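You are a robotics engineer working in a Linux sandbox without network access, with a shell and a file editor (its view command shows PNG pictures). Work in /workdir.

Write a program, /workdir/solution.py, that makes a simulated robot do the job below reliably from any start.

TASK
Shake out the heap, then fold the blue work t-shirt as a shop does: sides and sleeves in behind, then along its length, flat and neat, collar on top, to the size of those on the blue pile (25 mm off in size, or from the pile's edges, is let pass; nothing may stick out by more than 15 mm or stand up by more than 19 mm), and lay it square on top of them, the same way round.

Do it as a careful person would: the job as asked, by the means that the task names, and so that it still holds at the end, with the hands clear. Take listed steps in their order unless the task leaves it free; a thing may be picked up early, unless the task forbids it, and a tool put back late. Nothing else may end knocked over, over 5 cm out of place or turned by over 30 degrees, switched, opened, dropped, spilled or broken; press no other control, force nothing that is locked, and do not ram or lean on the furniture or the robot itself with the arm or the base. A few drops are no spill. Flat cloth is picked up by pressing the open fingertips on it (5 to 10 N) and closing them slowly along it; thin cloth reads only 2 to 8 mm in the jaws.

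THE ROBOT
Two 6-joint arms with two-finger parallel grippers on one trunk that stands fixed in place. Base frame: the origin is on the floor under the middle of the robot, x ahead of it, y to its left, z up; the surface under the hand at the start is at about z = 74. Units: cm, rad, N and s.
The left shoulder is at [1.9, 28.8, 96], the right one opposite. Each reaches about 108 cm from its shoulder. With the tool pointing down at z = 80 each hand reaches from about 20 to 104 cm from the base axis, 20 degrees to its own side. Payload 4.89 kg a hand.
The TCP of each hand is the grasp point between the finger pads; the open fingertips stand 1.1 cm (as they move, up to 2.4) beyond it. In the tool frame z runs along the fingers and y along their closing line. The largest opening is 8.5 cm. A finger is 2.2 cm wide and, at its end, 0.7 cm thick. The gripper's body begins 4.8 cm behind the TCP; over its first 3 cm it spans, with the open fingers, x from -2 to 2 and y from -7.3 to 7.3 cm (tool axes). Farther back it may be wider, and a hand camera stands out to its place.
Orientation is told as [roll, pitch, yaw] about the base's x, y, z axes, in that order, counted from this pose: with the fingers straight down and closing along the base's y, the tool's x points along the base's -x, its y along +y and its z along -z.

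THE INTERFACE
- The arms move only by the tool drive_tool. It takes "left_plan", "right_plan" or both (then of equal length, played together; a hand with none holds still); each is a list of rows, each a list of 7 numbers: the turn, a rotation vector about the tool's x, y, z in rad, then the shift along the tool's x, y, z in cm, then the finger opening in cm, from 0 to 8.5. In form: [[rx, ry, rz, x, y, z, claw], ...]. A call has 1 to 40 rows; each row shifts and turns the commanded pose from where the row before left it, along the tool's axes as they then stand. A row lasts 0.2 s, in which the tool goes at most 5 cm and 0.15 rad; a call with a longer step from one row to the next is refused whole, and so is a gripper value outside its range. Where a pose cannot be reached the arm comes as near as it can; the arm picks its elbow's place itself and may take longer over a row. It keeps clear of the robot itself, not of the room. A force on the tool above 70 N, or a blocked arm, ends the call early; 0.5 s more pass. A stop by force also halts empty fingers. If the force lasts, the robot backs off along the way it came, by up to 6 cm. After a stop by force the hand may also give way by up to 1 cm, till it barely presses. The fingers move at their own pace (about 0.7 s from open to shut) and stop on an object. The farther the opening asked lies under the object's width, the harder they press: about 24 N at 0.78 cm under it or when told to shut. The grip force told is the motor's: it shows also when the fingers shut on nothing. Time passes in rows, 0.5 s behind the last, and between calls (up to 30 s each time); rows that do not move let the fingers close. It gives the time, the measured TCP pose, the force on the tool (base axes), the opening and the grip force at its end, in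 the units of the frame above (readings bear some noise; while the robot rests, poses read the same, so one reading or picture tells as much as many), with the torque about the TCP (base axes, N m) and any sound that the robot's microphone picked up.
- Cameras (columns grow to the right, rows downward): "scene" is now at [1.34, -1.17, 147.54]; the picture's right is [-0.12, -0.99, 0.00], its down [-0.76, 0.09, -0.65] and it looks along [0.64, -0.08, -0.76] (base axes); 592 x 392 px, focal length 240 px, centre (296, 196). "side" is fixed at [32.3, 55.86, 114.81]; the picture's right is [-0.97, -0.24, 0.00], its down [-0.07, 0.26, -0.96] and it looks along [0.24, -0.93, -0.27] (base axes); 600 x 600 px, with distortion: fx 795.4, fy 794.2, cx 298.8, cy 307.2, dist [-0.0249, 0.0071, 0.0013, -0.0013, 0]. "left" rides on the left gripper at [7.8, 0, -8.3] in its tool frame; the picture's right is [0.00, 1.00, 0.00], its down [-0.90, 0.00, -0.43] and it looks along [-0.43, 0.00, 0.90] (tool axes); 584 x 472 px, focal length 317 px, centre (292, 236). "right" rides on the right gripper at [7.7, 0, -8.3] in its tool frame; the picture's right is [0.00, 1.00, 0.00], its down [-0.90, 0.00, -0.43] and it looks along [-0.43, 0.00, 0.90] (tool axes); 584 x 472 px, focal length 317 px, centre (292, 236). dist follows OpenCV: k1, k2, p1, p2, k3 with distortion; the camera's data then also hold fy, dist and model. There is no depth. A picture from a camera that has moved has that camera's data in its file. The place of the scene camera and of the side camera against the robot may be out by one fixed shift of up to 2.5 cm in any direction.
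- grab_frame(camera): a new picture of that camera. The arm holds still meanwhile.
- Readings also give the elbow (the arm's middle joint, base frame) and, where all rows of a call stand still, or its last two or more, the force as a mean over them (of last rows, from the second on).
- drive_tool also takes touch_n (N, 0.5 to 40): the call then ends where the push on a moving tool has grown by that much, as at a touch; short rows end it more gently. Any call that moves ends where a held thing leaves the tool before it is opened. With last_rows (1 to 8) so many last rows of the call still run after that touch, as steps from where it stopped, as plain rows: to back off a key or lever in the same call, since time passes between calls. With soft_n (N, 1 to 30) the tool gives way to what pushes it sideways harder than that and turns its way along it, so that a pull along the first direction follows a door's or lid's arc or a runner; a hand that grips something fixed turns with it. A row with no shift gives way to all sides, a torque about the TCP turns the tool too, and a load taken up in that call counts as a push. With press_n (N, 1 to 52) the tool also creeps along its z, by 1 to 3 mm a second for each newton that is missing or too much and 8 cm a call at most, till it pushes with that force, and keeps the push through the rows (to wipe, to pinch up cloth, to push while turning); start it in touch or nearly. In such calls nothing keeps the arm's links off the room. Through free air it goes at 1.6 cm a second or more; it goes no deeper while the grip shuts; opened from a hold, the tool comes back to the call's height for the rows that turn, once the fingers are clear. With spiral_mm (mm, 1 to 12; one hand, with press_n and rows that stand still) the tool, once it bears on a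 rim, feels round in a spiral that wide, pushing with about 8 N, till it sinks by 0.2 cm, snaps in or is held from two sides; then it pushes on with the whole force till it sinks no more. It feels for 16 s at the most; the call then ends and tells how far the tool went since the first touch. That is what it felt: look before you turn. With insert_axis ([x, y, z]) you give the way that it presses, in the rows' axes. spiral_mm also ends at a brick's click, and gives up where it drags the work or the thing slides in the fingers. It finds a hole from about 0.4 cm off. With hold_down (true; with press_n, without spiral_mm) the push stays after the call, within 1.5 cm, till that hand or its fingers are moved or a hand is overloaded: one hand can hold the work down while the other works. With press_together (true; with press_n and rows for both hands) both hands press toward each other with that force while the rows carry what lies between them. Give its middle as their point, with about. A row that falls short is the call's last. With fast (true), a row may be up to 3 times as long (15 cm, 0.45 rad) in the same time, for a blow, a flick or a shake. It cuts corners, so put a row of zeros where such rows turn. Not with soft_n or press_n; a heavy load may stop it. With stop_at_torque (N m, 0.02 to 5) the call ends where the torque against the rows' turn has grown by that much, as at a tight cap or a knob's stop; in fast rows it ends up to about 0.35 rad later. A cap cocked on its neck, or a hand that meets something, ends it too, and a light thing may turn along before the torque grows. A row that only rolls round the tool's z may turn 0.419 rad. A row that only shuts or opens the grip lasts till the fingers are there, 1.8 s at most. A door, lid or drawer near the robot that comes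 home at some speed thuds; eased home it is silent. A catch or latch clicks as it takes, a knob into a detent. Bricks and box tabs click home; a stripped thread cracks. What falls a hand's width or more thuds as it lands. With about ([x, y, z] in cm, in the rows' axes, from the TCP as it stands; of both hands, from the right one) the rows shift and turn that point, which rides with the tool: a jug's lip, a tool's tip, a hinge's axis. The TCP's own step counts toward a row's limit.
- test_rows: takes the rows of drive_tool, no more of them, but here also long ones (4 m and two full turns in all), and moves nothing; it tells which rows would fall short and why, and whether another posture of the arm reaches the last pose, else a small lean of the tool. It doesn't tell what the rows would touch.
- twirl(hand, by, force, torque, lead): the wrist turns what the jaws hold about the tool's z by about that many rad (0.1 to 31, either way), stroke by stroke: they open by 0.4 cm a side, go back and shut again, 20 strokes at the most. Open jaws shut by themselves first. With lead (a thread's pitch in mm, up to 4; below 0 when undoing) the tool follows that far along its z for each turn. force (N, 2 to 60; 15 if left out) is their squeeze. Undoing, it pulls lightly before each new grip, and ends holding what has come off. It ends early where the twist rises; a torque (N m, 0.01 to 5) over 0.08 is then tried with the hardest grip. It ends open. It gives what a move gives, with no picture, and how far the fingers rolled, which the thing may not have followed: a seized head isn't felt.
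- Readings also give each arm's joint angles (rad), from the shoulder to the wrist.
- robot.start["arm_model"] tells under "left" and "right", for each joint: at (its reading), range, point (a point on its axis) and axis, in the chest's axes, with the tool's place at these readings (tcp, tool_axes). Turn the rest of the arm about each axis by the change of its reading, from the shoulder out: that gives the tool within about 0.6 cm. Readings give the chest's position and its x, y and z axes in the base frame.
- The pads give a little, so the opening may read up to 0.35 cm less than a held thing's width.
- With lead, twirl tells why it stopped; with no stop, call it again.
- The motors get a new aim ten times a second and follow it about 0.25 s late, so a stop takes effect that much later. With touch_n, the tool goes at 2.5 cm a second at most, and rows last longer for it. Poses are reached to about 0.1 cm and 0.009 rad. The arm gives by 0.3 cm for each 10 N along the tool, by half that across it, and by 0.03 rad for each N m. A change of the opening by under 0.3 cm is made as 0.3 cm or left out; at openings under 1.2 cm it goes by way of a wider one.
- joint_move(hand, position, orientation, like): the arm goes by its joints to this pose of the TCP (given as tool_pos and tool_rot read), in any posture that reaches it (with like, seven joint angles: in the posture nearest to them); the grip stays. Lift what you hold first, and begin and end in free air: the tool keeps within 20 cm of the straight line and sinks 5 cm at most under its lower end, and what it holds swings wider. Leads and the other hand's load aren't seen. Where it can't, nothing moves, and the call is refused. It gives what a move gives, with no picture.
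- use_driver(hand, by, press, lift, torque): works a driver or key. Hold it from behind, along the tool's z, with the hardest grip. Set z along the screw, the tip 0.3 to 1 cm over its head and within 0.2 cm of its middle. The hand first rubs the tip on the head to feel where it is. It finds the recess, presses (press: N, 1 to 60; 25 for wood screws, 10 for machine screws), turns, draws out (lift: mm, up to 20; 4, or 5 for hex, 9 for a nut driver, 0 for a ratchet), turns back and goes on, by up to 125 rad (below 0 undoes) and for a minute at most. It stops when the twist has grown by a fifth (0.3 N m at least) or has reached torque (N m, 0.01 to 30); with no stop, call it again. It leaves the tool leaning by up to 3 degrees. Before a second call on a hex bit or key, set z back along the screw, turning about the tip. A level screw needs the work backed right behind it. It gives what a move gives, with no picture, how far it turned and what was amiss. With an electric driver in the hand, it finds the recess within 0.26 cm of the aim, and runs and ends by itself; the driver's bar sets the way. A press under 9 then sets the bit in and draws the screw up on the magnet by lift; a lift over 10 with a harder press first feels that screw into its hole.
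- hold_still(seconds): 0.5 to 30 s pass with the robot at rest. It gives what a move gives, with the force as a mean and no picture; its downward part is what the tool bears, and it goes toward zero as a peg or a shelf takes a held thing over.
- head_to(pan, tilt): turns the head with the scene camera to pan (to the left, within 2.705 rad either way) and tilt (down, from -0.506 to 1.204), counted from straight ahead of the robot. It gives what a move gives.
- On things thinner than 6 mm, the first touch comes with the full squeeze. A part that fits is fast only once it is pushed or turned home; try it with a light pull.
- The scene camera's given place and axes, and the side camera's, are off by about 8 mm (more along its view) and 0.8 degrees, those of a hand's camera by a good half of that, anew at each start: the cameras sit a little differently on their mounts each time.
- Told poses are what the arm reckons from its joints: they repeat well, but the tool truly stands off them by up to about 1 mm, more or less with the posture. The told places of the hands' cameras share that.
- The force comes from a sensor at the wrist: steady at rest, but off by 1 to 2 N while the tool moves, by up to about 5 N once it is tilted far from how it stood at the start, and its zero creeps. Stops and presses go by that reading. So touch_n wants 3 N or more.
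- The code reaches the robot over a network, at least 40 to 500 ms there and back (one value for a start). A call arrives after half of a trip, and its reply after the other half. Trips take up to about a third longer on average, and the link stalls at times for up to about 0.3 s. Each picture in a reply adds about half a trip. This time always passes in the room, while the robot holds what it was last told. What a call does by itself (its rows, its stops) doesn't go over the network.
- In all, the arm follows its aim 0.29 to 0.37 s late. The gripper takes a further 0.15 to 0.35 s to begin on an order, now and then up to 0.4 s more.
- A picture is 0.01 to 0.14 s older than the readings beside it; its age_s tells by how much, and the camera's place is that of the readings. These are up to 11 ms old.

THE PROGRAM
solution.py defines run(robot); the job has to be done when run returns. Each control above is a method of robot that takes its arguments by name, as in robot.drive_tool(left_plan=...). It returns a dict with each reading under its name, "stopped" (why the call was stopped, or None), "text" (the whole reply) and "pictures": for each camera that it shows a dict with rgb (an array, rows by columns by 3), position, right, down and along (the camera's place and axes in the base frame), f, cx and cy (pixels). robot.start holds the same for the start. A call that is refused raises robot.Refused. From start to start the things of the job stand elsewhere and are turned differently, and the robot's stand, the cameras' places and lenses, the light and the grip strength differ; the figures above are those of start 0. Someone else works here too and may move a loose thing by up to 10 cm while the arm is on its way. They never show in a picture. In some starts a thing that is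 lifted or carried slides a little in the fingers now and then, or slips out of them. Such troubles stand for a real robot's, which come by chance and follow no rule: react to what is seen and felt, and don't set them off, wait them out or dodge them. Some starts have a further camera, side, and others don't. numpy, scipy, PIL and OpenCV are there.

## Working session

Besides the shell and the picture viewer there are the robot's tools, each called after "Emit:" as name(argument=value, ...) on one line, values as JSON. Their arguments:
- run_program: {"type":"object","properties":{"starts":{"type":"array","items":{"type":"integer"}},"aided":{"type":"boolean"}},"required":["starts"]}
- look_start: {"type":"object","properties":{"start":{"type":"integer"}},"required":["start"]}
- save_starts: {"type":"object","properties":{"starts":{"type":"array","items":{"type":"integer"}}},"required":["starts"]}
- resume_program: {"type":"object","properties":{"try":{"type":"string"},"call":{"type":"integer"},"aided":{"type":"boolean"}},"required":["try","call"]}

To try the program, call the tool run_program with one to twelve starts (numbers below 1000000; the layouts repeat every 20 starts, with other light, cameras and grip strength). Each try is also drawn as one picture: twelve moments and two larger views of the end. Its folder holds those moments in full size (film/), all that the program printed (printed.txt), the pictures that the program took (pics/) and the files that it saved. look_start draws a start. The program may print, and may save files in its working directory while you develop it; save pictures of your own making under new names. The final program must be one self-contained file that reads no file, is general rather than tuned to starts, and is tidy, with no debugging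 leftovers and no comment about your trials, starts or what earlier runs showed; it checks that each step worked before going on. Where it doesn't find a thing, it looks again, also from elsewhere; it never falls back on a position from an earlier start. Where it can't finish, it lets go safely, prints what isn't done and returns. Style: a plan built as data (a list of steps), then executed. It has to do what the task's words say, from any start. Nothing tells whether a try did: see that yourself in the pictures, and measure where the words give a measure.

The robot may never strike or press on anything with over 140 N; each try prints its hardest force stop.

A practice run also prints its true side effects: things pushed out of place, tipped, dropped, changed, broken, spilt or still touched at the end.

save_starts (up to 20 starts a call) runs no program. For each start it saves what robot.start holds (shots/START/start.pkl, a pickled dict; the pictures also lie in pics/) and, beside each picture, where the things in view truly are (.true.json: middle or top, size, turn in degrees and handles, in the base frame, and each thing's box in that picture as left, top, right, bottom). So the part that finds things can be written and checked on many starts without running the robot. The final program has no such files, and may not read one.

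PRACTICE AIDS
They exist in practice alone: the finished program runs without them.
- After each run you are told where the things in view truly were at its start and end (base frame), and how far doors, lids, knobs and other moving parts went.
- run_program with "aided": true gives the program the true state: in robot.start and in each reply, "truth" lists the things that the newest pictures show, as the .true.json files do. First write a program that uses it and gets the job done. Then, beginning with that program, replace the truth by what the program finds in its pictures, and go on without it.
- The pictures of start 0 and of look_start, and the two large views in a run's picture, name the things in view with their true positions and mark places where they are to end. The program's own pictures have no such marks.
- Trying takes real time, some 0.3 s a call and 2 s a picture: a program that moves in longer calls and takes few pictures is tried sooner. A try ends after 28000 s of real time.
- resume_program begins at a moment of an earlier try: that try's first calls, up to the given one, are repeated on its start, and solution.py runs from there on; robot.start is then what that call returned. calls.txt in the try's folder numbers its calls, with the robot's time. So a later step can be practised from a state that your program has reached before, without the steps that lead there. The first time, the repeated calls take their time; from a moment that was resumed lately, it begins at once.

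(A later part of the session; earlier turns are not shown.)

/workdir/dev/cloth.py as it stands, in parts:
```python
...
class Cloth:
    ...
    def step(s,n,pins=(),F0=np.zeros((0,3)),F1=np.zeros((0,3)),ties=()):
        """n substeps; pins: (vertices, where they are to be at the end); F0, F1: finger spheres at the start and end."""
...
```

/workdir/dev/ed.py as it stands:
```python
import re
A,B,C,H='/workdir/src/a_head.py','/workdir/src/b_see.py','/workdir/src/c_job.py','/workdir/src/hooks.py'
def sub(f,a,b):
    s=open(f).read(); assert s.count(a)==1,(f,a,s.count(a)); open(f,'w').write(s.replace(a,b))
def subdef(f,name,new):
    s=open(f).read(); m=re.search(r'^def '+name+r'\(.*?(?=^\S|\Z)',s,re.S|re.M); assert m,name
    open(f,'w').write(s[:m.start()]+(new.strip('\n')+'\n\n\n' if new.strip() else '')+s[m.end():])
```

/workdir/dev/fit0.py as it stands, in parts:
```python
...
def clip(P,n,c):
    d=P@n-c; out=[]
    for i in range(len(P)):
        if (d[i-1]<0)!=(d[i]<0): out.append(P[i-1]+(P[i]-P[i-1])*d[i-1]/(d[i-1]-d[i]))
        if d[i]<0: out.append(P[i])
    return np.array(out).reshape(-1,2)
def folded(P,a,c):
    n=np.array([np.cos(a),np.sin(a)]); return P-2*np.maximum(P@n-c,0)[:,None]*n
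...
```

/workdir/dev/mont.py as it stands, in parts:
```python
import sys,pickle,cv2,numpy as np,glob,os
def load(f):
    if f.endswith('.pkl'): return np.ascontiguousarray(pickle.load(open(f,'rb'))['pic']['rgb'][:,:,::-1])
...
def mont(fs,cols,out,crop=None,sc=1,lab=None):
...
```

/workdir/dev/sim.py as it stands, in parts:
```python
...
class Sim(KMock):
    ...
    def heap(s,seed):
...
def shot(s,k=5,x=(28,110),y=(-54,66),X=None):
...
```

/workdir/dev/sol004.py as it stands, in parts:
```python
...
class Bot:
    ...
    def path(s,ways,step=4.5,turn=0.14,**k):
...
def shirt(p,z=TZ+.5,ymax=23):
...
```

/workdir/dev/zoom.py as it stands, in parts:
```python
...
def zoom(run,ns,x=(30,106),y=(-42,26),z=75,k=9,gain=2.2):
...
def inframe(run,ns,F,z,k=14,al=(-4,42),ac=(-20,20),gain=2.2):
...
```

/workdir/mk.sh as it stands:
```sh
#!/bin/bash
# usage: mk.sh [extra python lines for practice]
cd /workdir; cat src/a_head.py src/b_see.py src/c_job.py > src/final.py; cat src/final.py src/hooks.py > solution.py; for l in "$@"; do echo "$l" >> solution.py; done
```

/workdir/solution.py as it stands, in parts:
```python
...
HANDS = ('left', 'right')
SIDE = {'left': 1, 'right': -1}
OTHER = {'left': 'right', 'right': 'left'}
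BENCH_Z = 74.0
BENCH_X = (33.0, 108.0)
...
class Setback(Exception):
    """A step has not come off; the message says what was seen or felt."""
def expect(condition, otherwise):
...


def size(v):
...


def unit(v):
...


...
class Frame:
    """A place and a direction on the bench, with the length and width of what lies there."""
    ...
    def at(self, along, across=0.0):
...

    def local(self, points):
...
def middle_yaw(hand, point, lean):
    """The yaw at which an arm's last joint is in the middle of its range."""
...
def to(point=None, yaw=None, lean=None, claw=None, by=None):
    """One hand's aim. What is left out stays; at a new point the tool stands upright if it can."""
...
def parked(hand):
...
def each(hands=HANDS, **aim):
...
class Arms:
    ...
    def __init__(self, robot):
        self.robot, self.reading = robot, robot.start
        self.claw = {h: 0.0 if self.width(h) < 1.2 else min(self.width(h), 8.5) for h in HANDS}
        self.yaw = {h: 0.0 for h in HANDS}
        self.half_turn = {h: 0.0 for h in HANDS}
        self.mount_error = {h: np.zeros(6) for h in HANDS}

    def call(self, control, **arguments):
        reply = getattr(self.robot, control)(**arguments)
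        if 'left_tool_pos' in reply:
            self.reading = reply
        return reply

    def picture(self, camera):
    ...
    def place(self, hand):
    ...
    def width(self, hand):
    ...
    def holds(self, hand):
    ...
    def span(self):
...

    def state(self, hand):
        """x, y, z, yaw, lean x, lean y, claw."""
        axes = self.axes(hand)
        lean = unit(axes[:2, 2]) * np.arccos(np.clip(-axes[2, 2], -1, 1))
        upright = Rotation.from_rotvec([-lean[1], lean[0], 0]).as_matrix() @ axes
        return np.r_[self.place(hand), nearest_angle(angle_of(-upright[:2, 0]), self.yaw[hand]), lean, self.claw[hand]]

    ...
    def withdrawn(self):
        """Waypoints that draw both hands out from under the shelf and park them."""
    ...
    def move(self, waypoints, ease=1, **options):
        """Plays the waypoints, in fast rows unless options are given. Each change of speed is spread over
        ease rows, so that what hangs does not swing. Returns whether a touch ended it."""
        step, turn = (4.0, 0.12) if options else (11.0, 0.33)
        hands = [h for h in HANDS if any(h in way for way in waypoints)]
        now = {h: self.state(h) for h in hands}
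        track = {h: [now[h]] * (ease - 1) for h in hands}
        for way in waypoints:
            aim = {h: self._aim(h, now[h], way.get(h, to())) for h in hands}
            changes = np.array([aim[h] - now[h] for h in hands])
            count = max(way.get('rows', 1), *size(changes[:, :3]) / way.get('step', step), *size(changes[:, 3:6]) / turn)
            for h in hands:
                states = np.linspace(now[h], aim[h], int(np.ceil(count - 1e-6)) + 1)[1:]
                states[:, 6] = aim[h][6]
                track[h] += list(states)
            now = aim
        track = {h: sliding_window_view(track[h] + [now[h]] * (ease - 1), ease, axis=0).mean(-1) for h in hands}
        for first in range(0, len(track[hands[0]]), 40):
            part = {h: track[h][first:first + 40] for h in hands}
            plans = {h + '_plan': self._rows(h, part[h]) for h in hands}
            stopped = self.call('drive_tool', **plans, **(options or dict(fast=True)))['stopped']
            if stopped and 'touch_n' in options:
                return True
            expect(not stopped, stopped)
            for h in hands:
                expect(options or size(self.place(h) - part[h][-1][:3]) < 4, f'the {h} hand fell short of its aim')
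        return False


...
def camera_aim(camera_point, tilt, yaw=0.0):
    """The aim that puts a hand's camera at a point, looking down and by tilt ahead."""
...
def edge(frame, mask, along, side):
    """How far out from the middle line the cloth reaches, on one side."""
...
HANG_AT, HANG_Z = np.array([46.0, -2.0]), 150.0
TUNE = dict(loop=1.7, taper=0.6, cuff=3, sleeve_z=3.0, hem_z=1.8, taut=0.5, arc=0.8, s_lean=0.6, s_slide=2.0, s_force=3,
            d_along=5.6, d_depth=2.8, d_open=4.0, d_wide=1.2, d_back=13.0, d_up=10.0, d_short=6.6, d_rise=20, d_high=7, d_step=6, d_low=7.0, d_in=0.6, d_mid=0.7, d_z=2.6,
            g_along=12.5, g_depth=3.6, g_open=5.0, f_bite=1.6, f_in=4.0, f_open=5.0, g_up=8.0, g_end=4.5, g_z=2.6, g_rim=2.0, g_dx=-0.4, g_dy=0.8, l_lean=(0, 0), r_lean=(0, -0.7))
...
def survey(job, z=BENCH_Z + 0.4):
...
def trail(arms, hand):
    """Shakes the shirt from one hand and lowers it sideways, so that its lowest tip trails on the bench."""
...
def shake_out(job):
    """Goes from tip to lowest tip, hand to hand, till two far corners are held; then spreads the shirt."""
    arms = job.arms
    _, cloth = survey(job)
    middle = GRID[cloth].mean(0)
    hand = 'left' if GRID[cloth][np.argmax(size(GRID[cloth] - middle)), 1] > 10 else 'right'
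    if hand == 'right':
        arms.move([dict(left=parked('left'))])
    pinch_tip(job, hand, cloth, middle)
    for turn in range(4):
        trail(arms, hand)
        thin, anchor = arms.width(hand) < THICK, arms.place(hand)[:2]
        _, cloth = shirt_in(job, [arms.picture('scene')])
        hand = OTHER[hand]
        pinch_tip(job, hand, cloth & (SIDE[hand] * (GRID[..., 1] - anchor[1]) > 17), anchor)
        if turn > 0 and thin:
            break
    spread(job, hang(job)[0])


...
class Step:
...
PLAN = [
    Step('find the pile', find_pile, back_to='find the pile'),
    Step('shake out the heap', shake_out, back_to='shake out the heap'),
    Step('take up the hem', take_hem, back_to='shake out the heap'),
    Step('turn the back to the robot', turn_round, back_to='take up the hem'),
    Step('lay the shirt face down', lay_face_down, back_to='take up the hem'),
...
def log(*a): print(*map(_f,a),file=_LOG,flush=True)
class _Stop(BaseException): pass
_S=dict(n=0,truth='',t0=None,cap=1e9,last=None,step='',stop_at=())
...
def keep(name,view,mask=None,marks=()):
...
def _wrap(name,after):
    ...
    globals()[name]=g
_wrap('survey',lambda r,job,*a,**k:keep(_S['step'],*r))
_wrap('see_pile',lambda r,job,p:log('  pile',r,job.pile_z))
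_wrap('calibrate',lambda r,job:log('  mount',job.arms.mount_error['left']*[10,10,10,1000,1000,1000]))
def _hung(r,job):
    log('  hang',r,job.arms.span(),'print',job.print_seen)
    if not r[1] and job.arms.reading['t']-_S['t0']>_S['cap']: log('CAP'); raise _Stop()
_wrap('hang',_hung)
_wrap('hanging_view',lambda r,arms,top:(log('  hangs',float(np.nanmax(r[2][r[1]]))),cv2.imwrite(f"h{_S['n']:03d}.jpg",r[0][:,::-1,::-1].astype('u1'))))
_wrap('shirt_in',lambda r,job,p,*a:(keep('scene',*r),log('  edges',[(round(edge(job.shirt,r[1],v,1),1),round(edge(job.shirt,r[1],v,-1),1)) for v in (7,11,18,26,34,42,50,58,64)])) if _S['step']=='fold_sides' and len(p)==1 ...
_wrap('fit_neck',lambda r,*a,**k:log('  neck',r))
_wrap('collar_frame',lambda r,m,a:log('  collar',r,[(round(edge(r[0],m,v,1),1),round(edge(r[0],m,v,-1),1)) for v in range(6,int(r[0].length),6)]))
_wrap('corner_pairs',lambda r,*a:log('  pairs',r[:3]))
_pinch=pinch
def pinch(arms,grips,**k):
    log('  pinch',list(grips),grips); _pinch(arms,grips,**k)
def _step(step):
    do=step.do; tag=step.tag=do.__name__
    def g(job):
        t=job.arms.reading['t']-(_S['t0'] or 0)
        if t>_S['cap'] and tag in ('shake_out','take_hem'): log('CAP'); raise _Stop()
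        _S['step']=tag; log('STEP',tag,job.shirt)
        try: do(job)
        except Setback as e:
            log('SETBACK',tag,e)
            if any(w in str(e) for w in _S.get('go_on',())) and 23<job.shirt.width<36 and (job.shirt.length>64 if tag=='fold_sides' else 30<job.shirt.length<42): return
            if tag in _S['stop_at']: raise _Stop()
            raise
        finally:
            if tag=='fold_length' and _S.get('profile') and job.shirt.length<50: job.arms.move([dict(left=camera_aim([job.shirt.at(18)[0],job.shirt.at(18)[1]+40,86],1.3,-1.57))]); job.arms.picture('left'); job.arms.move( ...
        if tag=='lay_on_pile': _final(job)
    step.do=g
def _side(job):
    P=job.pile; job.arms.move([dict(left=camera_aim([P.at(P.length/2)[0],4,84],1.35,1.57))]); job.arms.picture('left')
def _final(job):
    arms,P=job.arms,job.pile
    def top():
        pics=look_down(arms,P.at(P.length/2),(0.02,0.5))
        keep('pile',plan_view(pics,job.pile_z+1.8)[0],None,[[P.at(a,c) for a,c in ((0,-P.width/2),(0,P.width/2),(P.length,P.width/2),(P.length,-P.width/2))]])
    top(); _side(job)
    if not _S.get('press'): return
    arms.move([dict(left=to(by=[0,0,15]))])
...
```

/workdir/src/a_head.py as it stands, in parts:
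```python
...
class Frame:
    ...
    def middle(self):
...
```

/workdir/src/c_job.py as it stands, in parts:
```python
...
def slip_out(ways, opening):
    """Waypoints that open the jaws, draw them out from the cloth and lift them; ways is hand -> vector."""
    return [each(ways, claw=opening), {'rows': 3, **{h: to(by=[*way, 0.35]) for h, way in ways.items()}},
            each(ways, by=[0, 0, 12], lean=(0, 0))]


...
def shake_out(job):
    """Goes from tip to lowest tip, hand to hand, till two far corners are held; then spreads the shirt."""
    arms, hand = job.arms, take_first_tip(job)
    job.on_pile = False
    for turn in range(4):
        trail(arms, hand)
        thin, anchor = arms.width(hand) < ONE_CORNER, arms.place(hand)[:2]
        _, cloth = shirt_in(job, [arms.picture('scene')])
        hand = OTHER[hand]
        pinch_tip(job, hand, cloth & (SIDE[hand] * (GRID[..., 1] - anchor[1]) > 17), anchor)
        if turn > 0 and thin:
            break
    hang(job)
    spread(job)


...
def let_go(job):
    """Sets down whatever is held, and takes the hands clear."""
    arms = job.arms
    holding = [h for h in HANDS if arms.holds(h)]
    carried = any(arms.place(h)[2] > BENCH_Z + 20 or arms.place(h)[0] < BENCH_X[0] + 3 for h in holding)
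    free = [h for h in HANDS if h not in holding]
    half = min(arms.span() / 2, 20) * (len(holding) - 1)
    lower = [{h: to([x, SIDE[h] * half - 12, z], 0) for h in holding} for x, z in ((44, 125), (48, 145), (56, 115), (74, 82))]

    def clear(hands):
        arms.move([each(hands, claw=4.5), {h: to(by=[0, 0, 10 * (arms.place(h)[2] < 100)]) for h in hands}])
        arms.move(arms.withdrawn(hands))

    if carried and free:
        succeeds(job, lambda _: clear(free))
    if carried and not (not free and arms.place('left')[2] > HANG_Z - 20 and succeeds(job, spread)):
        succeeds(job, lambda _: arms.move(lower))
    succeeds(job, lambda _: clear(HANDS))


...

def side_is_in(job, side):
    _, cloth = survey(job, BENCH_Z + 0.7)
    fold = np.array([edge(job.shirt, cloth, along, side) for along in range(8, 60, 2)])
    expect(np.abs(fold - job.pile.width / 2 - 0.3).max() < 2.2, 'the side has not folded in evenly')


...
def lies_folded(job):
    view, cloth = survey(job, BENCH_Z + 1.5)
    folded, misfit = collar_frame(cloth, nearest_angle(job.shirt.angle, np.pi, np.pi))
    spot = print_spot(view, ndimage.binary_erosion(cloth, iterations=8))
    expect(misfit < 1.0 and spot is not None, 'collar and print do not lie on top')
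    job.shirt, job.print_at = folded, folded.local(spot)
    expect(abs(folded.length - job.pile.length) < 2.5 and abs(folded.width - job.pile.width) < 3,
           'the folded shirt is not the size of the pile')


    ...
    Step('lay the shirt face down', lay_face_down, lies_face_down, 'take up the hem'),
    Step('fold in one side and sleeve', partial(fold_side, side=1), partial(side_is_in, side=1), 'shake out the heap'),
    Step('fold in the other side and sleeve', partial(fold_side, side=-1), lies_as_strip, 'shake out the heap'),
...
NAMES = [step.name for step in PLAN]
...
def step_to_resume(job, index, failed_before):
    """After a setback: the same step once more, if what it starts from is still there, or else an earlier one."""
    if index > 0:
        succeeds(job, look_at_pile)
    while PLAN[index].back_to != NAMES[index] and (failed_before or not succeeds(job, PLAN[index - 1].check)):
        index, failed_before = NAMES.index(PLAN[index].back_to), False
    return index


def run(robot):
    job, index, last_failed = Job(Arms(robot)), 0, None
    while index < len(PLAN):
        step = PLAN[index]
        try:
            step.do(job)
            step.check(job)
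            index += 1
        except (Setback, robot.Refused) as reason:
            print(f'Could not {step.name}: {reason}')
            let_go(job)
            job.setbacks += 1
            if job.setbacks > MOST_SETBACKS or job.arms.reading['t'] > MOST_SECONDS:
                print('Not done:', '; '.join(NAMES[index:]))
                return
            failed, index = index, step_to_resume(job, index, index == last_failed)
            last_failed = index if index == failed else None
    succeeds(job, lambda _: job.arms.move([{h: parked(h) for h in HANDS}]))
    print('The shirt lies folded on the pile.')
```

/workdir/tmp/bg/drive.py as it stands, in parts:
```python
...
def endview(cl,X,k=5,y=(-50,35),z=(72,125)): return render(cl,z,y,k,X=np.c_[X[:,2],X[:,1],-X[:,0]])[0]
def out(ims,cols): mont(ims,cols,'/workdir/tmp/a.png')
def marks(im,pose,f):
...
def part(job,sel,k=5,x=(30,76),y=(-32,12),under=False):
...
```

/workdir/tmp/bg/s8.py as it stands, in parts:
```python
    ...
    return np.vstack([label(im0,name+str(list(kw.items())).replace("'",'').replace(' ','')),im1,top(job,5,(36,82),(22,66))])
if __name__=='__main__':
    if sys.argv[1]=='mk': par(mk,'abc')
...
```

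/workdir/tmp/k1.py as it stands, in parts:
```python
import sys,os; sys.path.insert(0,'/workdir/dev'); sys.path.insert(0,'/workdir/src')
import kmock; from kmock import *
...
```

```bash
cd /workdir; python - <<'EOF'
import sys; sys.path.insert(0,'/workdir/dev')
from ed import *
sub(C,"""    job.on_pile = False
    for turn in range(4):
        trail(arms, hand)
""","""    for turn in range(4):
        trail(arms, hand)
        job.on_pile = False
""")
sub(C,"    job.shirt, job.print_at = folded, folded.local(spot)\n","    job.shirt, job.print_at, job.on_pile = folded, folded.local(spot), False\n")
subdef(C,'side_is_in','''
def one_side_is_in(job):
    _, cloth = survey(job, BENCH_Z + 0.7)
    fold = np.array([edge(job.shirt, cloth, along, 1) for along in range(8, 60, 2)])
    expect(np.abs(fold - job.pile.width / 2 - 0.3).max() < 2.2, 'the side has not folded in evenly')
    expect(min(edge(job.shirt, cloth, along, -1) for along in range(14, 60, 2)) > 21, 'the other side no longer lies flat')
''')
sub(C,"partial(side_is_in, side=1)","one_side_is_in")
subdef(C,'let_go','''
def clear(job, hands):
    """Opens the hands where they are and parks them."""
    arms = job.arms
    arms.move([each(hands, claw=4.5), {h: to(by=[0, 0, 10 * (arms.place(h)[2] < 100)]) for h in hands}])
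    arms.move(arms.withdrawn(hands))


def set_down(job, hands):
    """Lays what the hands hold in the middle of the bench."""
    half = min(job.arms.span() / 2, 20) * (len(hands) - 1)
    job.arms.move([{h: to([x, SIDE[h] * half - 12, z], 0) for h in hands} for x, z in ((50, 115), (48, 145), (56, 115), (74, 82))])


def let_go(job):
    """Sets down whatever is carried, and takes the hands clear."""
    arms = job.arms
    holding = [h for h in HANDS if arms.holds(h)]
    if any(arms.place(h)[2] > BENCH_Z + 20 or arms.place(h)[0] < BENCH_X[0] + 3 for h in holding):
        if len(holding) == 1:
            succeeds(clear, job, [OTHER[holding[0]]])
        hanging = len(holding) == 2 and arms.place('left')[2] > HANG_Z - 20
        if not (hanging and succeeds(spread, job)):
            succeeds(set_down, job, holding)
    succeeds(clear, job, HANDS)
''')
subdef(C,'succeeds','''
def succeeds(action, job, *arguments):
    try:
        action(job, *arguments)
    except (Setback, job.arms.robot.Refused):
        return False
    return True
''')
sub(C,"succeeds(job, look_at_pile)","succeeds(look_at_pile, job)")
sub(C,"succeeds(job, PLAN[index - 1].check)","succeeds(PLAN[index - 1].check, job)")
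sub(C,"    succeeds(job, lambda _: job.arms.move([{h: parked(h) for h in HANDS}]))\n","    succeeds(clear, job, HANDS)\n")
sub(A,"""        self.claw = {h: 0.0 if self.width(h) < 1.2 else min(self.width(h), 8.5) for h in HANDS}
        self.yaw = {h: 0.0 for h in HANDS}
        self.half_turn = {h: 0.0 for h in HANDS}
        self.mount_error = {h: np.zeros(6) for h in HANDS}
""","""        self.half_turn = {h: 0.0 for h in HANDS}
        self.mount_error = {h: np.zeros(6) for h in HANDS}
        self._take_stock()

    def _take_stock(self):
        \"\"\"Takes the jaws' aim and the wrists' winding from the readings, as after a call that was cut short.\"\"\"
        self.claw = {h: 0.0 if self.width(h) < 1.2 else min(self.width(h), 8.5) for h in HANDS}
        self.yaw = {h: middle_yaw(h, self.place(h), self.lean(h)) for h in HANDS}
""")
sub(A,"""    def state(self, hand):
        \"\"\"x, y, z, yaw, lean x, lean y, claw.\"\"\"
        axes = self.axes(hand)
        lean = unit(axes[:2, 2]) * np.arccos(np.clip(-axes[2, 2], -1, 1))
        upright = Rotation.from_rotvec([-lean[1], lean[0], 0]).as_matrix() @ axes
""","""    def lean(self, hand):
        fingers = self.axes(hand)[:, 2]
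        return unit(fingers[:2]) * np.arccos(np.clip(-fingers[2], -1, 1))

    def state(self, hand):
        \"\"\"x, y, z, yaw, lean x, lean y, claw.\"\"\"
        lean = self.lean(hand)
        upright = Rotation.from_rotvec([-lean[1], lean[0], 0]).as_matrix() @ self.axes(hand)
""")
sub(A,"""            expect(not stopped, stopped)
            for h in hands:
                expect(options or size(self.place(h) - part[h][-1][:3]) < 4, f'the {h} hand fell short of its aim')
""","""            if stopped or not (options or all(size(self.place(h) - part[h][-1][:3]) < 4 for h in hands)):
                self._take_stock()
                raise Setback(stopped or 'a hand has fallen short of its aim')
""")
s=open(H).read()
a=s.index("_wrap('survey'")
s=s[:a]+'''_wrap('survey',lambda r,job,*a,**k:keep(_S['step'],*r))
_wrap('see_pile',lambda r,job,p:log('  pile',r,job.pile_z))
_wrap('calibrate',lambda r,job:log('  mount',job.arms.mount_error['left']*[10,10,10,1000,1000,1000]))
def _hung(r,job):
    log('  hang',job.depth,job.by_hem,job.arms.span(),'print',job.print_seen)
    if not job.by_hem and job.arms.reading['t']-_S['t0']>_S['cap']: log('CAP'); raise _Stop()
_wrap('hang',_hung)
_wrap('hanging_view',lambda r,arms,top:(log('  hangs',float(np.nanmax(r[2][r[1]]))),cv2.imwrite(f"h{_S['n']:03d}.jpg",r[0][:,::-1,::-1].astype('u1'))))
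_wrap('fit_neck',lambda r,*a,**k:log('  neck',r))
_wrap('collar_frame',lambda r,m,a:log('  collar',r,[(round(edge(r[0],m,v,1),1),round(edge(r[0],m,v,-1),1)) for v in range(6,int(r[0].length),6)]))
_wrap('corner_pairs',lambda r,*a:log('  pairs',r[:3]))
_press=press_and_close
def press_and_close(arms,grips,*a):
    log('  pinch',list(grips),grips); _press(arms,grips,*a)
def _step(step,tag):
    do,check=step.do,step.check; step.tag=tag
    def g(job):
        t=job.arms.reading['t']-(_S['t0'] or 0)
        if t>_S['cap'] and tag in ('shake_out','take_hem'): log('CAP'); raise _Stop()
        _S['step']=tag; log('STEP',tag,job.shirt)
        try: do(job)
        except (Setback,job.arms.robot.Refused) as e:
            log('SETBACK',tag,e)
            if tag in _S['stop_at']: raise _Stop()
            raise
        _S['fresh']=tag
    def c(job):
        fresh=_S.pop('fresh',None)==tag
        try: check(job)
        except Setback as e:
            log('CHECK FAILED' if fresh else 'recheck failed',tag,e)
            if fresh and any(w in str(e) for w in _S.get('go_on',())) and (tag=='fold_left' or 23<job.shirt.width<36 and (job.shirt.length>64 if tag=='fold_right' else 30<job.shirt.length<42)): return
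            if tag in _S['stop_at']: raise _Stop()
            raise
        finally:
            if tag in ('lay_face_down','fold_left'): log('  edges',job.shirt,[(round(edge(job.shirt,job.cloth,v,1),1),round(edge(job.shirt,job.cloth,v,-1),1)) for v in (7,11,18,26,34,42,50,58,64)])
            if fresh and tag=='fold_length' and _S.get('profile') and job.shirt.length<50: log('  print at',job.print_at); job.arms.move([dict(left=camera_aim([job.shirt.at(18)[0],job.shirt.at(18)[1]+40,86],1.3,-1.57))]); job.arms.picture('left'); job.arms.move([dict(left=to(by=[0,0,25]))])
            if fresh and tag=='lay_on_pile' and _S.get('profile'): _final(job)
    step.do,step.check=g,c
def _final(job):
    P=job.pile; _pickle.dump((P.origin,P.angle,P.length,P.width,job.pile_z,_S['n']),open('final.pkl','wb')); log('FINAL',P)
    job.arms.move([dict(left=camera_aim([P.middle[0],4,84],1.35,1.57))]); job.arms.picture('left'); job.arms.move([dict(left=to(by=[0,0,20]))])


for _s,_t in zip(PLAN,'find_pile shake_out take_hem turn_round lay_face_down fold_left fold_right fold_length lay_on_pile'.split()): _step(_s,_t)
_run=run
def run(robot):
    _S['cams']=['side' if 'side' in robot.start.get('pictures',()) else 'scene']
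    if _S.get('variants'):
        k=int(np.argmin([size(np.array(p)-robot.start['left_tool_pos']) for p,_ in _S['variants']])); TUNE.update(_S['variants'][k][1]); log('VARIANT',str(_S['variants'][k][1]))
    if _S.get('resume'):
        name,pile,z,mount,angle=_S['resume']; k=[s.tag for s in PLAN].index(name); first=PLAN[k-1].check
        def setup(job):
            job.pile,job.pile_z=Frame(np.array(pile[:2]),np.radians(pile[2]),*pile[3:]),z; job.arms.mount_error['left']=np.array(mount)/[10,10,10,1000,1000,1000]
            _S['step']='setup'; job.shirt=Frame(np.array([34.,-9]),angle); first(job)
        PLAN[:k]=[Step(n,lambda job:0,lambda job:0,n) for n in NAMES[:k]]; PLAN[0].do=setup
    try: _run(robot)
    except _Stop: pass
    except Exception: log('CRASH',_tb.format_exc()); raise
'''
open(H,'w').write(s)
EOF
cat > tmp/s1.py <<'EOF'
import sys,os,time; sys.path.insert(0,'/workdir/dev'); sys.path.insert(0,'/workdir')
from sim import *
n=int(sys.argv[1]); W=f'/workdir/tmp/m{n%2}'; os.makedirs(W,exist_ok=True); os.chdir(W); os.system('rm -f *.pkl *.jpg')
import solution as S
m=Sim(n,flip=bool(n%2),c=1.4,dead=.3); m.heap(n); ims=[shot(m,3.3)]; t=time.time(); m.verbose=0
for st in S.PLAN:
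    def g(job,do=st.do,name=st.name):
        try: do(job)
        finally: ims.append(shot(m,3.3)); print(name,round(m.t),round(time.time()-t),flush=True); mont(ims,4,f'/workdir/tmp/s{n%2}.png')
    st.do=g
S.run(m)
EOF
./mk.sh "TUNE.update(split=1,look=0)" "_S.update(go_on=['size of'],film=('fold_length','lay_on_pile'),profile=1,stop_at=('fold_length','lay_on_pile'),resume=('fold_length',(78.2,49.2,197.0,35.8,27.3),77.65,[-2.1,3.3,-5.1,-0.1,-0.6,-0.5],0.06))"; python -c "import solution" ; python tmp/k1.py "{}" "range(20)" 2>&1 | tail -40
```

```text
layout 0
call 17 ['one', '<module>'] {'arms': (5, [3.5, 0.0, 3.0])}
layout 1
layout 2
layout 3
layout 4
layout 5
call 17 ['one', '<module>'] {'arms': (5, [3.2, 0.0, 3.0])}
layout 6
layout 7
call 17 ['one', '<module>'] {'arms': (5, [3.3, 0.0, 3.0])}
layout 8
call 17 ['one', '<module>'] {'arms': (5, [3.8, 0.0, 3.0])}
layout 9
layout 10
layout 11
layout 12
layout 13
call 17 ['one', '<module>'] {'arms': (5, [3.9, 0.0, 3.0])}
layout 14
call 17 ['one', '<module>'] {'arms': (5, [3.7, 0.0, 3.0])}
layout 15
layout 16
layout 17
call 17 ['one', '<module>'] {'arms': (5, [3.8, 0.0, 3.0])}
layout 18
layout 19
```

```bash
cd /workdir; python - <<'EOF'
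import sys; sys.path.insert(0,'/workdir/dev')
from ed import *
sub(C,"""    return [each(ways, claw=opening), {'rows': 3, **{h: to(by=[*way, 0.35]) for h, way in ways.items()}},
            each(ways, by=[0, 0, 12], lean=(0, 0))]""","""    return [each(ways, claw=opening), {'rows': 3, **{h: to(by=[*way, 0.35]) for h, way in ways.items()}}, each(ways, by=[0, 0, 12])]""")
EOF
./mk.sh "TUNE.update(split=1,look=0)" "_S.update(go_on=['size of'],film=('fold_length','lay_on_pile'),profile=1,stop_at=('fold_length','lay_on_pile'),resume=('fold_length',(78.2,49.2,197.0,35.8,27.3),77.65,[-2.1,3.3,-5.1,-0.1,-0.6,-0.5],0.06))"; python tmp/k1.py "{}" "range(20)" 2>&1 | grep -c call
./mk.sh; mkdir -p tmp/loc; cp solution.py tmp/loc/solution.py; sed -i "s#sys.path.insert(0,'/workdir')#sys.path.insert(0,'/workdir/tmp/loc')#" tmp/s1.py; (cd tmp; nohup python s1.py 0 > s1_0.txt 2>&1 &  nohup python s1.py 3 > s1_1.txt 2>&1 & ) ; sleep 1
./mk.sh "TUNE.update(split=0,look=0)" "_S.update(go_on=['size of'],film=('fold_length','lay_on_pile'),profile=1,stop_at=('fold_length','lay_on_pile'),resume=('fold_length',(78.2,49.2,197.0,35.8,27.3),77.65,[-2.1,3.3,-5.1,-0.1,-0.6,-0.5],0.06))"
```

```text
0
```

Emit:
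resume_program(try="014_start4", call=131, aided=true)

```text
start 4: the program ran to its end; ended at 370 s after 42 calls; force stops 0; side effects: none; picture: runs/020_start4/film.png
truly, at the start (base frame, cm): blue work t-shirt middle [59.4, -6.6, 78.6], its own corners (two of the hem, then the upper outer ends) [[69.2, -10.9, 74.2], [66.0, -9.0, 74.1], [69.0, -2.7, 77.0], [69.0, -4.1, 74.4]], the middle of its top edge [53.6, -4.5, 81.9], 12% lying open
truly, at the end (base frame, cm): blue work t-shirt middle [59.1, 42.8, 79.2], its own corners (two of the hem, then the upper outer ends) [[69.0, 50.4, 78.7], [72.2, 41.2, 79.1], [62.6, 35.0, 79.1], [60.3, 48.8, 79.1]], the middle of its top edge [77.2, 48.0, 78.1], 31% lying open
The shirt lies folded on the pile.
```

```bash
cd /workdir; cat runs/020_start4/log.txt | cut -c1-200; cat tmp/s1_0.txt tmp/s1_1.txt; cat dev/zoom.py
```

```text
#1 t=294.6 dt=2.1 n=6 r=3 |[57.8,-9.0,115.8] w=8.53 F=[0,0,0] |[38.1,-38.0,132.1] w=4.05 F=[0,0,0] 
#2 pic left [78.4,[[101.2,-0.1,75.6],[102.5,-10.1,76.4],[46.8,-14.4,76.1],[44.8,-4.4,75.7]],[35.8,-9.4,74.2],0.55]
#3 t=297.1 dt=2.5 n=2 r=2 |[63.0,-8.9,120.1] w=8.53 F=[1,0,0] |[38.0,-38.0,132.0] w=4.05 F=[0,0,0] 
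  neck (F(33.9,-9.6,3.4deg,0.0x0.0),0.2)
  collar (F(33.9,-8.9,3.4deg,68.7x28.3),0.2) ((14.3,14.2),(14.5,14.3),(14.4,14.2),(14.3,14.0),(14.2,14.2),(14.1,14.1),(13.9,14.1),(13.8,14.0),(13.9,13.8),(13.6,13.9),(13.0,13.6))
STEP fold_length F(33.9,-8.9,3.4deg,68.7x28.3)
#5 t=301.8 dt=4.7 n=17 r=8 |[38.5,6.3,77.4] w=4.05 F=[-1,0,0] |[40.5,-23.5,77.5] w=4.05 F=[2,2,0] 
  true pile [([60.7,43.9,74.9],-77.0),([60.8,44.2,76.9],-73.0)]
#6 t=309.6 dt=7.8 n=9 r=95 |[38.7,3.4,76.6] w=0.4 F=[0,1,2] |[40.4,-20.5,76.8] w=0.47 F=[2,2,4] 
#7 t=316.1 dt=6.5 n=26 r=83 |[93.9,7.9,78.6] w=0.35 F=[-1,0,0] |[95.4,-18.2,78.5] w=0.47 F=[2,2,0] 
#8 t=321.7 dt=5.6 n=15 r=23 |[38.1,46.0,132.2] w=4.05 F=[0,-1,0] |[37.9,-38.2,131.9] w=4.08 F=[0,0,0] 
#9 t=323.9 dt=2.2 n=6 r=3 |[58.4,-9.0,116.2] w=8.47 F=[-1,0,0] |[38.0,-38.0,132.0] w=4.08 F=[0,0,0] 
#10 pic left [78.3,[[88.4,0.1,75.0],[90.3,-10.1,75.3],[79.7,-13.8,75.3],[79.8,-0.7,75.2]],[97.8,-5.9,74.2],0.31]
#11 t=326.3 dt=2.4 n=2 r=4 |[62.8,-9.0,120.1] w=8.47 F=[0,0,0] |[38.0,-37.9,132.1] w=4.05 F=[0,0,0] 
  neck (F(98.7,-6.1,186.4deg,0.0x0.0),0.34)
  collar (F(98.4,-3.8,186.4deg,37.1x29.0),0.34) ((14.4,14.4),(14.7,14.6),(14.5,14.4),(14.3,14.4),(14.3,14.7),(14.0,14.2))
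  print at [15.5,1.0]
#13 t=328.9 dt=2.6 n=6 r=4 |[80.4,22.8,86.4] w=8.47 F=[0,0,0] |[38.0,-37.9,132.0] w=4.08 F=[0,0,0] 
  true pile [([60.8,44.2,76.9],-73.0),([60.7,43.9,74.9],-77.0)]
#15 t=330.8 dt=1.9 n=3 r=3 |[80.4,22.7,111.4] w=8.47 F=[0,0,0] |[37.9,-37.9,132.0] w=4.08 F=[0,0,0] 
STEP lay_on_pile F(98.4,-3.8,186.4deg,37.1x29.0)
#16 t=333.0 dt=2.2 n=6 r=3 |[38.1,46.3,132.0] w=3.95 F=[0,0,0] |[37.9,-37.9,132.0] w=4.08 F=[0,0,0] 
  pinch (right) (([63.1,2.8],-1.46))
#17 t=335.6 dt=2.6 n=9 r=9 |[38.2,46.3,132.0] w=3.95 F=[0,0,0] |[63.3,3.1,77.8] w=5.08 F=[1,0,0] 
#18 t=338.6 dt=3.0 n=8 r=37 |[38.2,46.3,132.0] w=3.95 F=[0,0,0] |[63.5,3.1,77.4] w=0.72 F=[1,0,9] 
#19 t=342.4 dt=3.8 n=13 r=71 |[84.6,9.3,77.5] w=4.95 F=[0,0,0] |[63.4,3.1,77.4] w=0.72 F=[2,0,9] 
#20 t=346.3 dt=3.9 n=9 r=57 |[84.9,6.6,77.2] w=0.72 F=[-1,0,4] |[63.4,3.1,77.4] w=0.72 F=[2,0,9] 
#21 t=352.3 dt=6.0 n=24 r=114 |[64.3,54.8,82.5] w=0.68 F=[0,-2,1] |[44.1,46.4,82.0] w=0.68 F=[2,1,3] 
#22 t=357.0 dt=4.7 n=11 r=49 |[63.6,57.0,94.8] w=3.48 F=[0,-1,0] |[45.0,-0.0,109.7] w=3.48 F=[0,0,0] 
#23 t=359.1 dt=2.1 n=5 r=2 |[64.8,43.9,115.2] w=8.53 F=[-1,0,-1] |[38.1,-37.9,132.0] w=3.95 F=[0,0,0] 
#24 pic left [81.8,[[69.0,50.4,78.7],[72.2,41.2,79.1],[62.6,35.0,79.1],[60.3,48.8,79.1]],[77.2,48.0,78.1],0.31]
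#25 t=360.8 dt=1.7 n=2 r=2 |[69.4,44.0,118.2] w=8.53 F=[0,0,0] |[38.1,-38.0,132.0] w=3.95 F=[0,0,0] 
FINAL F(78.2,49.2,197.0deg,35.8x27.3)
#27 t=363.4 dt=2.6 n=6 r=3 |[61.0,15.2,85.0] w=8.53 F=[1,-1,1] |[38.0,-38.0,132.1] w=3.95 F=[0,1,0] 
  true pile [([60.7,43.9,74.9],-77.0)]
#29 t=365.3 dt=1.9 n=2 r=2 |[60.9,15.4,105.0] w=8.53 F=[0,-1,0] |[38.0,-38.0,132.0] w=3.95 F=[0,0,0] 
#30 t=367.2 dt=1.9 n=2 r=2 |[60.9,15.4,105.0] w=4.53 F=[1,-1,0] |[38.1,-38.0,132.0] w=4.47 F=[0,0,0] 
#31 t=369.7 dt=2.5 n=7 r=4 |[37.9,45.9,132.0] w=4.05 F=[0,0,0] |[38.0,-38.0,132.0] w=4.08 F=[0,0,0] 
find the pile 20 7
shake out the heap 85 71
take up the hem 105 87
turn the back to the robot 105 87
lay the shirt face down 113 94
Could not lay the shirt face down: the shirt does not lie flat
take up the hem 141 110
turn the back to the robot 141 110
lay the shirt face down 149 116
Could not lay the shirt face down: the shirt does not lie flat
take up the hem 177 132
turn the back to the robot 177 132
lay the shirt face down 185 139
Could not lay the shirt face down: the shirt does not lie flat
take up the hem 213 153
turn the back to the robot 213 153
lay the shirt face down 221 159
Could not lay the shirt face down: the shirt does not lie flat
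take up the hem 248 173
turn the back to the robot 248 173
lay the shirt face down 256 180
Could not lay the shirt face down: the shirt does not lie flat
take up the hem 284 194
turn the back to the robot 284 194
lay the shirt face down 292 203
Could not lay the shirt face down: the shirt does not lie flat
take up the hem 320 232
turn the back to the robot 320 232
lay the shirt face down 328 241
Could not lay the shirt face down: the shirt does not lie flat
take up the hem 355 270
turn the back to the robot 355 270
lay the shirt face down 363 280
Could not lay the shirt face down: the shirt does not lie flat
take up the hem 391 309
turn the back to the robot 391 309
lay the shirt face down 399 315
Could not lay the shirt face down: the shirt does not lie flat
take up the hem 427 330
turn the back to the robot 427 330
lay the shirt face down 435 337
Could not lay the shirt face down: the shirt does not lie flat
take up the hem 462 352
turn the back to the robot 462 352
lay the shirt face down 471 361
Could not lay the shirt face down: the shirt does not lie flat
take up the hem 498 390
turn the back to the robot 498 390
lay the shirt face down 506 400
Could not lay the shirt face down: the shirt does not lie flat
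take up the hem 534 429
turn the back to the robot 534 429
lay the shirt face down 542 437
fold in one side and sleeve 570 450
fold in the other side and sleeve 595 466
fold along the length 616 479
Could not fold along the length: the folded shirt is not the size of the pile
Not done: fold along the length; lay the shirt on the pile
find the pile 20 4
shake out the heap 100 83
take up the hem 120 104
call 77 ['move', 'put_down', 'turn_round', 'g'] {'right shelf': (11, array([ 80., -29., 127.]))}
turn the back to the robot 148 126
lay the shirt face down 157 133
Could not lay the shirt face down: the shirt does not lie flat
take up the hem 185 149
turn the back to the robot 185 149
lay the shirt face down 193 158
Could not lay the shirt face down: the shirt does not lie flat
take up the hem 221 187
turn the back to the robot 221 187
lay the shirt face down 229 197
fold in one side and sleeve 256 216
fold in the other side and sleeve 282 230
fold along the length 302 244
Could not fold along the length: the folded shirt is not the size of the pile
shake out the heap 391 322
take up the hem 411 337
turn the back to the robot 411 337
lay the shirt face down 420 344
Could not lay the shirt face down: the shirt does not lie flat
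take up the hem 448 359
turn the back to the robot 448 359
lay the shirt face down 456 369
fold in one side and sleeve 484 393
fold in the other side and sleeve 509 416
fold along the length 530 439
lay the shirt on the pile 561 463
Could not lay the shirt on the pile: the shirt juts out from the pile
shake out the heap 666 555
take up the hem 713 590
turn the back to the robot 713 590
lay the shirt face down 722 597
Could not lay the shirt face down: the shirt does not lie flat
take up the hem 749 616
turn the back to the robot 749 616
lay the shirt face down 758 627
Could not lay the shirt face down: the shirt does not lie flat
take up the hem 785 657
turn the back to the robot 785 657
lay the shirt face down 793 666
Could not lay the shirt face down: the shirt does not lie flat
take up the hem 821 693
turn the back to the robot 821 694
lay the shirt face down 829 703
Could not lay the shirt face down: the shirt does not lie flat
take up the hem 857 729
turn the back to the robot 857 729
lay the shirt face down 865 738
Could not lay the shirt face down: the shirt does not lie flat
take up the hem 893 766
turn the back to the robot 893 766
lay the shirt face down 901 774
Could not lay the shirt face down: the shirt does not lie flat
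take up the hem 928 790
turn the back to the robot 928 790
lay the shirt face down 937 799
import sys,pickle,glob; sys.path.insert(0,'/workdir/src'); sys.path.insert(0,'/workdir/dev')
from final import *
from mont import mont
def zoom(run,ns,x=(30,106),y=(-42,26),z=75,k=9,gain=2.2):
    ps=[]
    for n in ns:
        d=pickle.load(open(glob.glob(f'/workdir/runs/{run}/p{n:03d}.pkl')[0],'rb')); p=d['pic']
        if d.get('mount') is not None: p=remounted(p,d['mount'])
        if p['f']>300 and p['f']<400: p['last_row']=p['cy']+.12*p['f']
        ps.append(p)
    X,Y=np.meshgrid(np.arange(x[1],x[0],-1/k),np.arange(y[1],y[0],-1/k),indexing='ij')
    v,ok=resample(ps,np.dstack([X,Y,X*0+z])); b=blue(v); g=v.mean(2); m=np.median(g[b])
    im=np.where(b[...,None],np.clip(128+(g-m)/m*128*gain,0,255)[...,None]*[1,.95,.85],v[...,::-1]).astype('u1').copy()
    for a in range(30,110,10): cv2.putText(im,f'-{a}',(0,int((x[1]-a)*k)+3),0,.4,(0,0,200),1)
    for a in range(-50,80,10): cv2.putText(im,f'|{a}',(int((y[1]-a)*k)-1,im.shape[0]-3),0,.4,(0,0,200),1)
    return im

def inframe(run,ns,F,z,k=14,al=(-4,42),ac=(-20,20),gain=2.2):
    ps=[]
    for n in ns:
        d=pickle.load(open(f'/workdir/runs/{run}/p{n:03d}.pkl','rb')); p=d['pic']
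        if d.get('mount') is not None: p=remounted(p,d['mount'])
        p['last_row']=p['cy']+.12*p['f']; ps.append(p)
    A,C=np.meshgrid(np.arange(al[0],al[1],1/k),np.arange(ac[0],ac[1],1/k),indexing='ij')
    P=F.origin+np.dstack([A,C])@F.axes
    v,ok=resample(ps,np.dstack([P,A*0+z])); b=blue(v); g=v.mean(2); m=np.median(g[b])
    im=np.where(b[...,None],np.clip(128+(g-m)/m*128*gain,0,255)[...,None]*[1,.95,.85],v[...,::-1]).astype('u1').copy()
    for a in range(0,al[1],5): cv2.putText(im,f'-{a}',(0,int((a-al[0])*k)+3),0,.4,(0,0,200),1)
    for a in range(-15,20,5): cv2.putText(im,f'|{a}',(int((a-ac[0])*k)-1,im.shape[0]-3),0,.4,(0,0,200),1)
    return im
```

```bash
cd /workdir; pkill -f s1.py; cat > tmp/show.py <<'EOF'
import sys,glob,re,os; sys.path.insert(0,'/workdir/dev')
from zoom import *
from mont import *
def packet(r):
    R=f'/workdir/runs/{r}/'; ims=[]
    L=open(R+'log.txt').read()
    for f in sorted(glob.glob(R+'v*_fold_length.pkl'))[-1:]:
        n=int(f.split('/')[-1][1:4]); ims.append(zoom(r,(n-2,n),x=(54,104),y=(-32,20),z=76,k=8))
        if os.path.exists(R+f'p{n+2:03d}.pkl'): ims.append(load(R+f'p{n+2:03d}.pkl')[:400,84:500])
    if os.path.exists(R+'final.pkl'):
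        o,a,l,w,z,n=pickle.load(open(R+'final.pkl','rb')); k=8; P=Frame(o,a,l,w); im=inframe(r,(n-2,n),P,z+2.4,k=k,al=(-6,44),ac=(-26,26))
        cv2.rectangle(im,(int((26-14.3)*k),int((6+l/2-18.6)*k)),(int((26+14.3)*k),int((6+l/2+18.6)*k)),(0,200,0),1); ims.append(im)
        if os.path.exists(R+f'p{n+2:03d}.pkl'): ims.append(load(R+f'p{n+2:03d}.pkl')[:400,84:500])
    for im in ims[:1]: cv2.putText(im,r,(40,14),0,.5,(0,0,255),1)
    return ims+[np.zeros((400,416,3),'u1')]*(4-len(ims))
if __name__=='__main__':
    mont([i for r in sys.argv[1:] for i in packet(r)],4,'/workdir/tmp/a.png')
EOF
python tmp/show.py 020_start4; cp tmp/s0.png tmp/b.png
```

```text
(no output)
```

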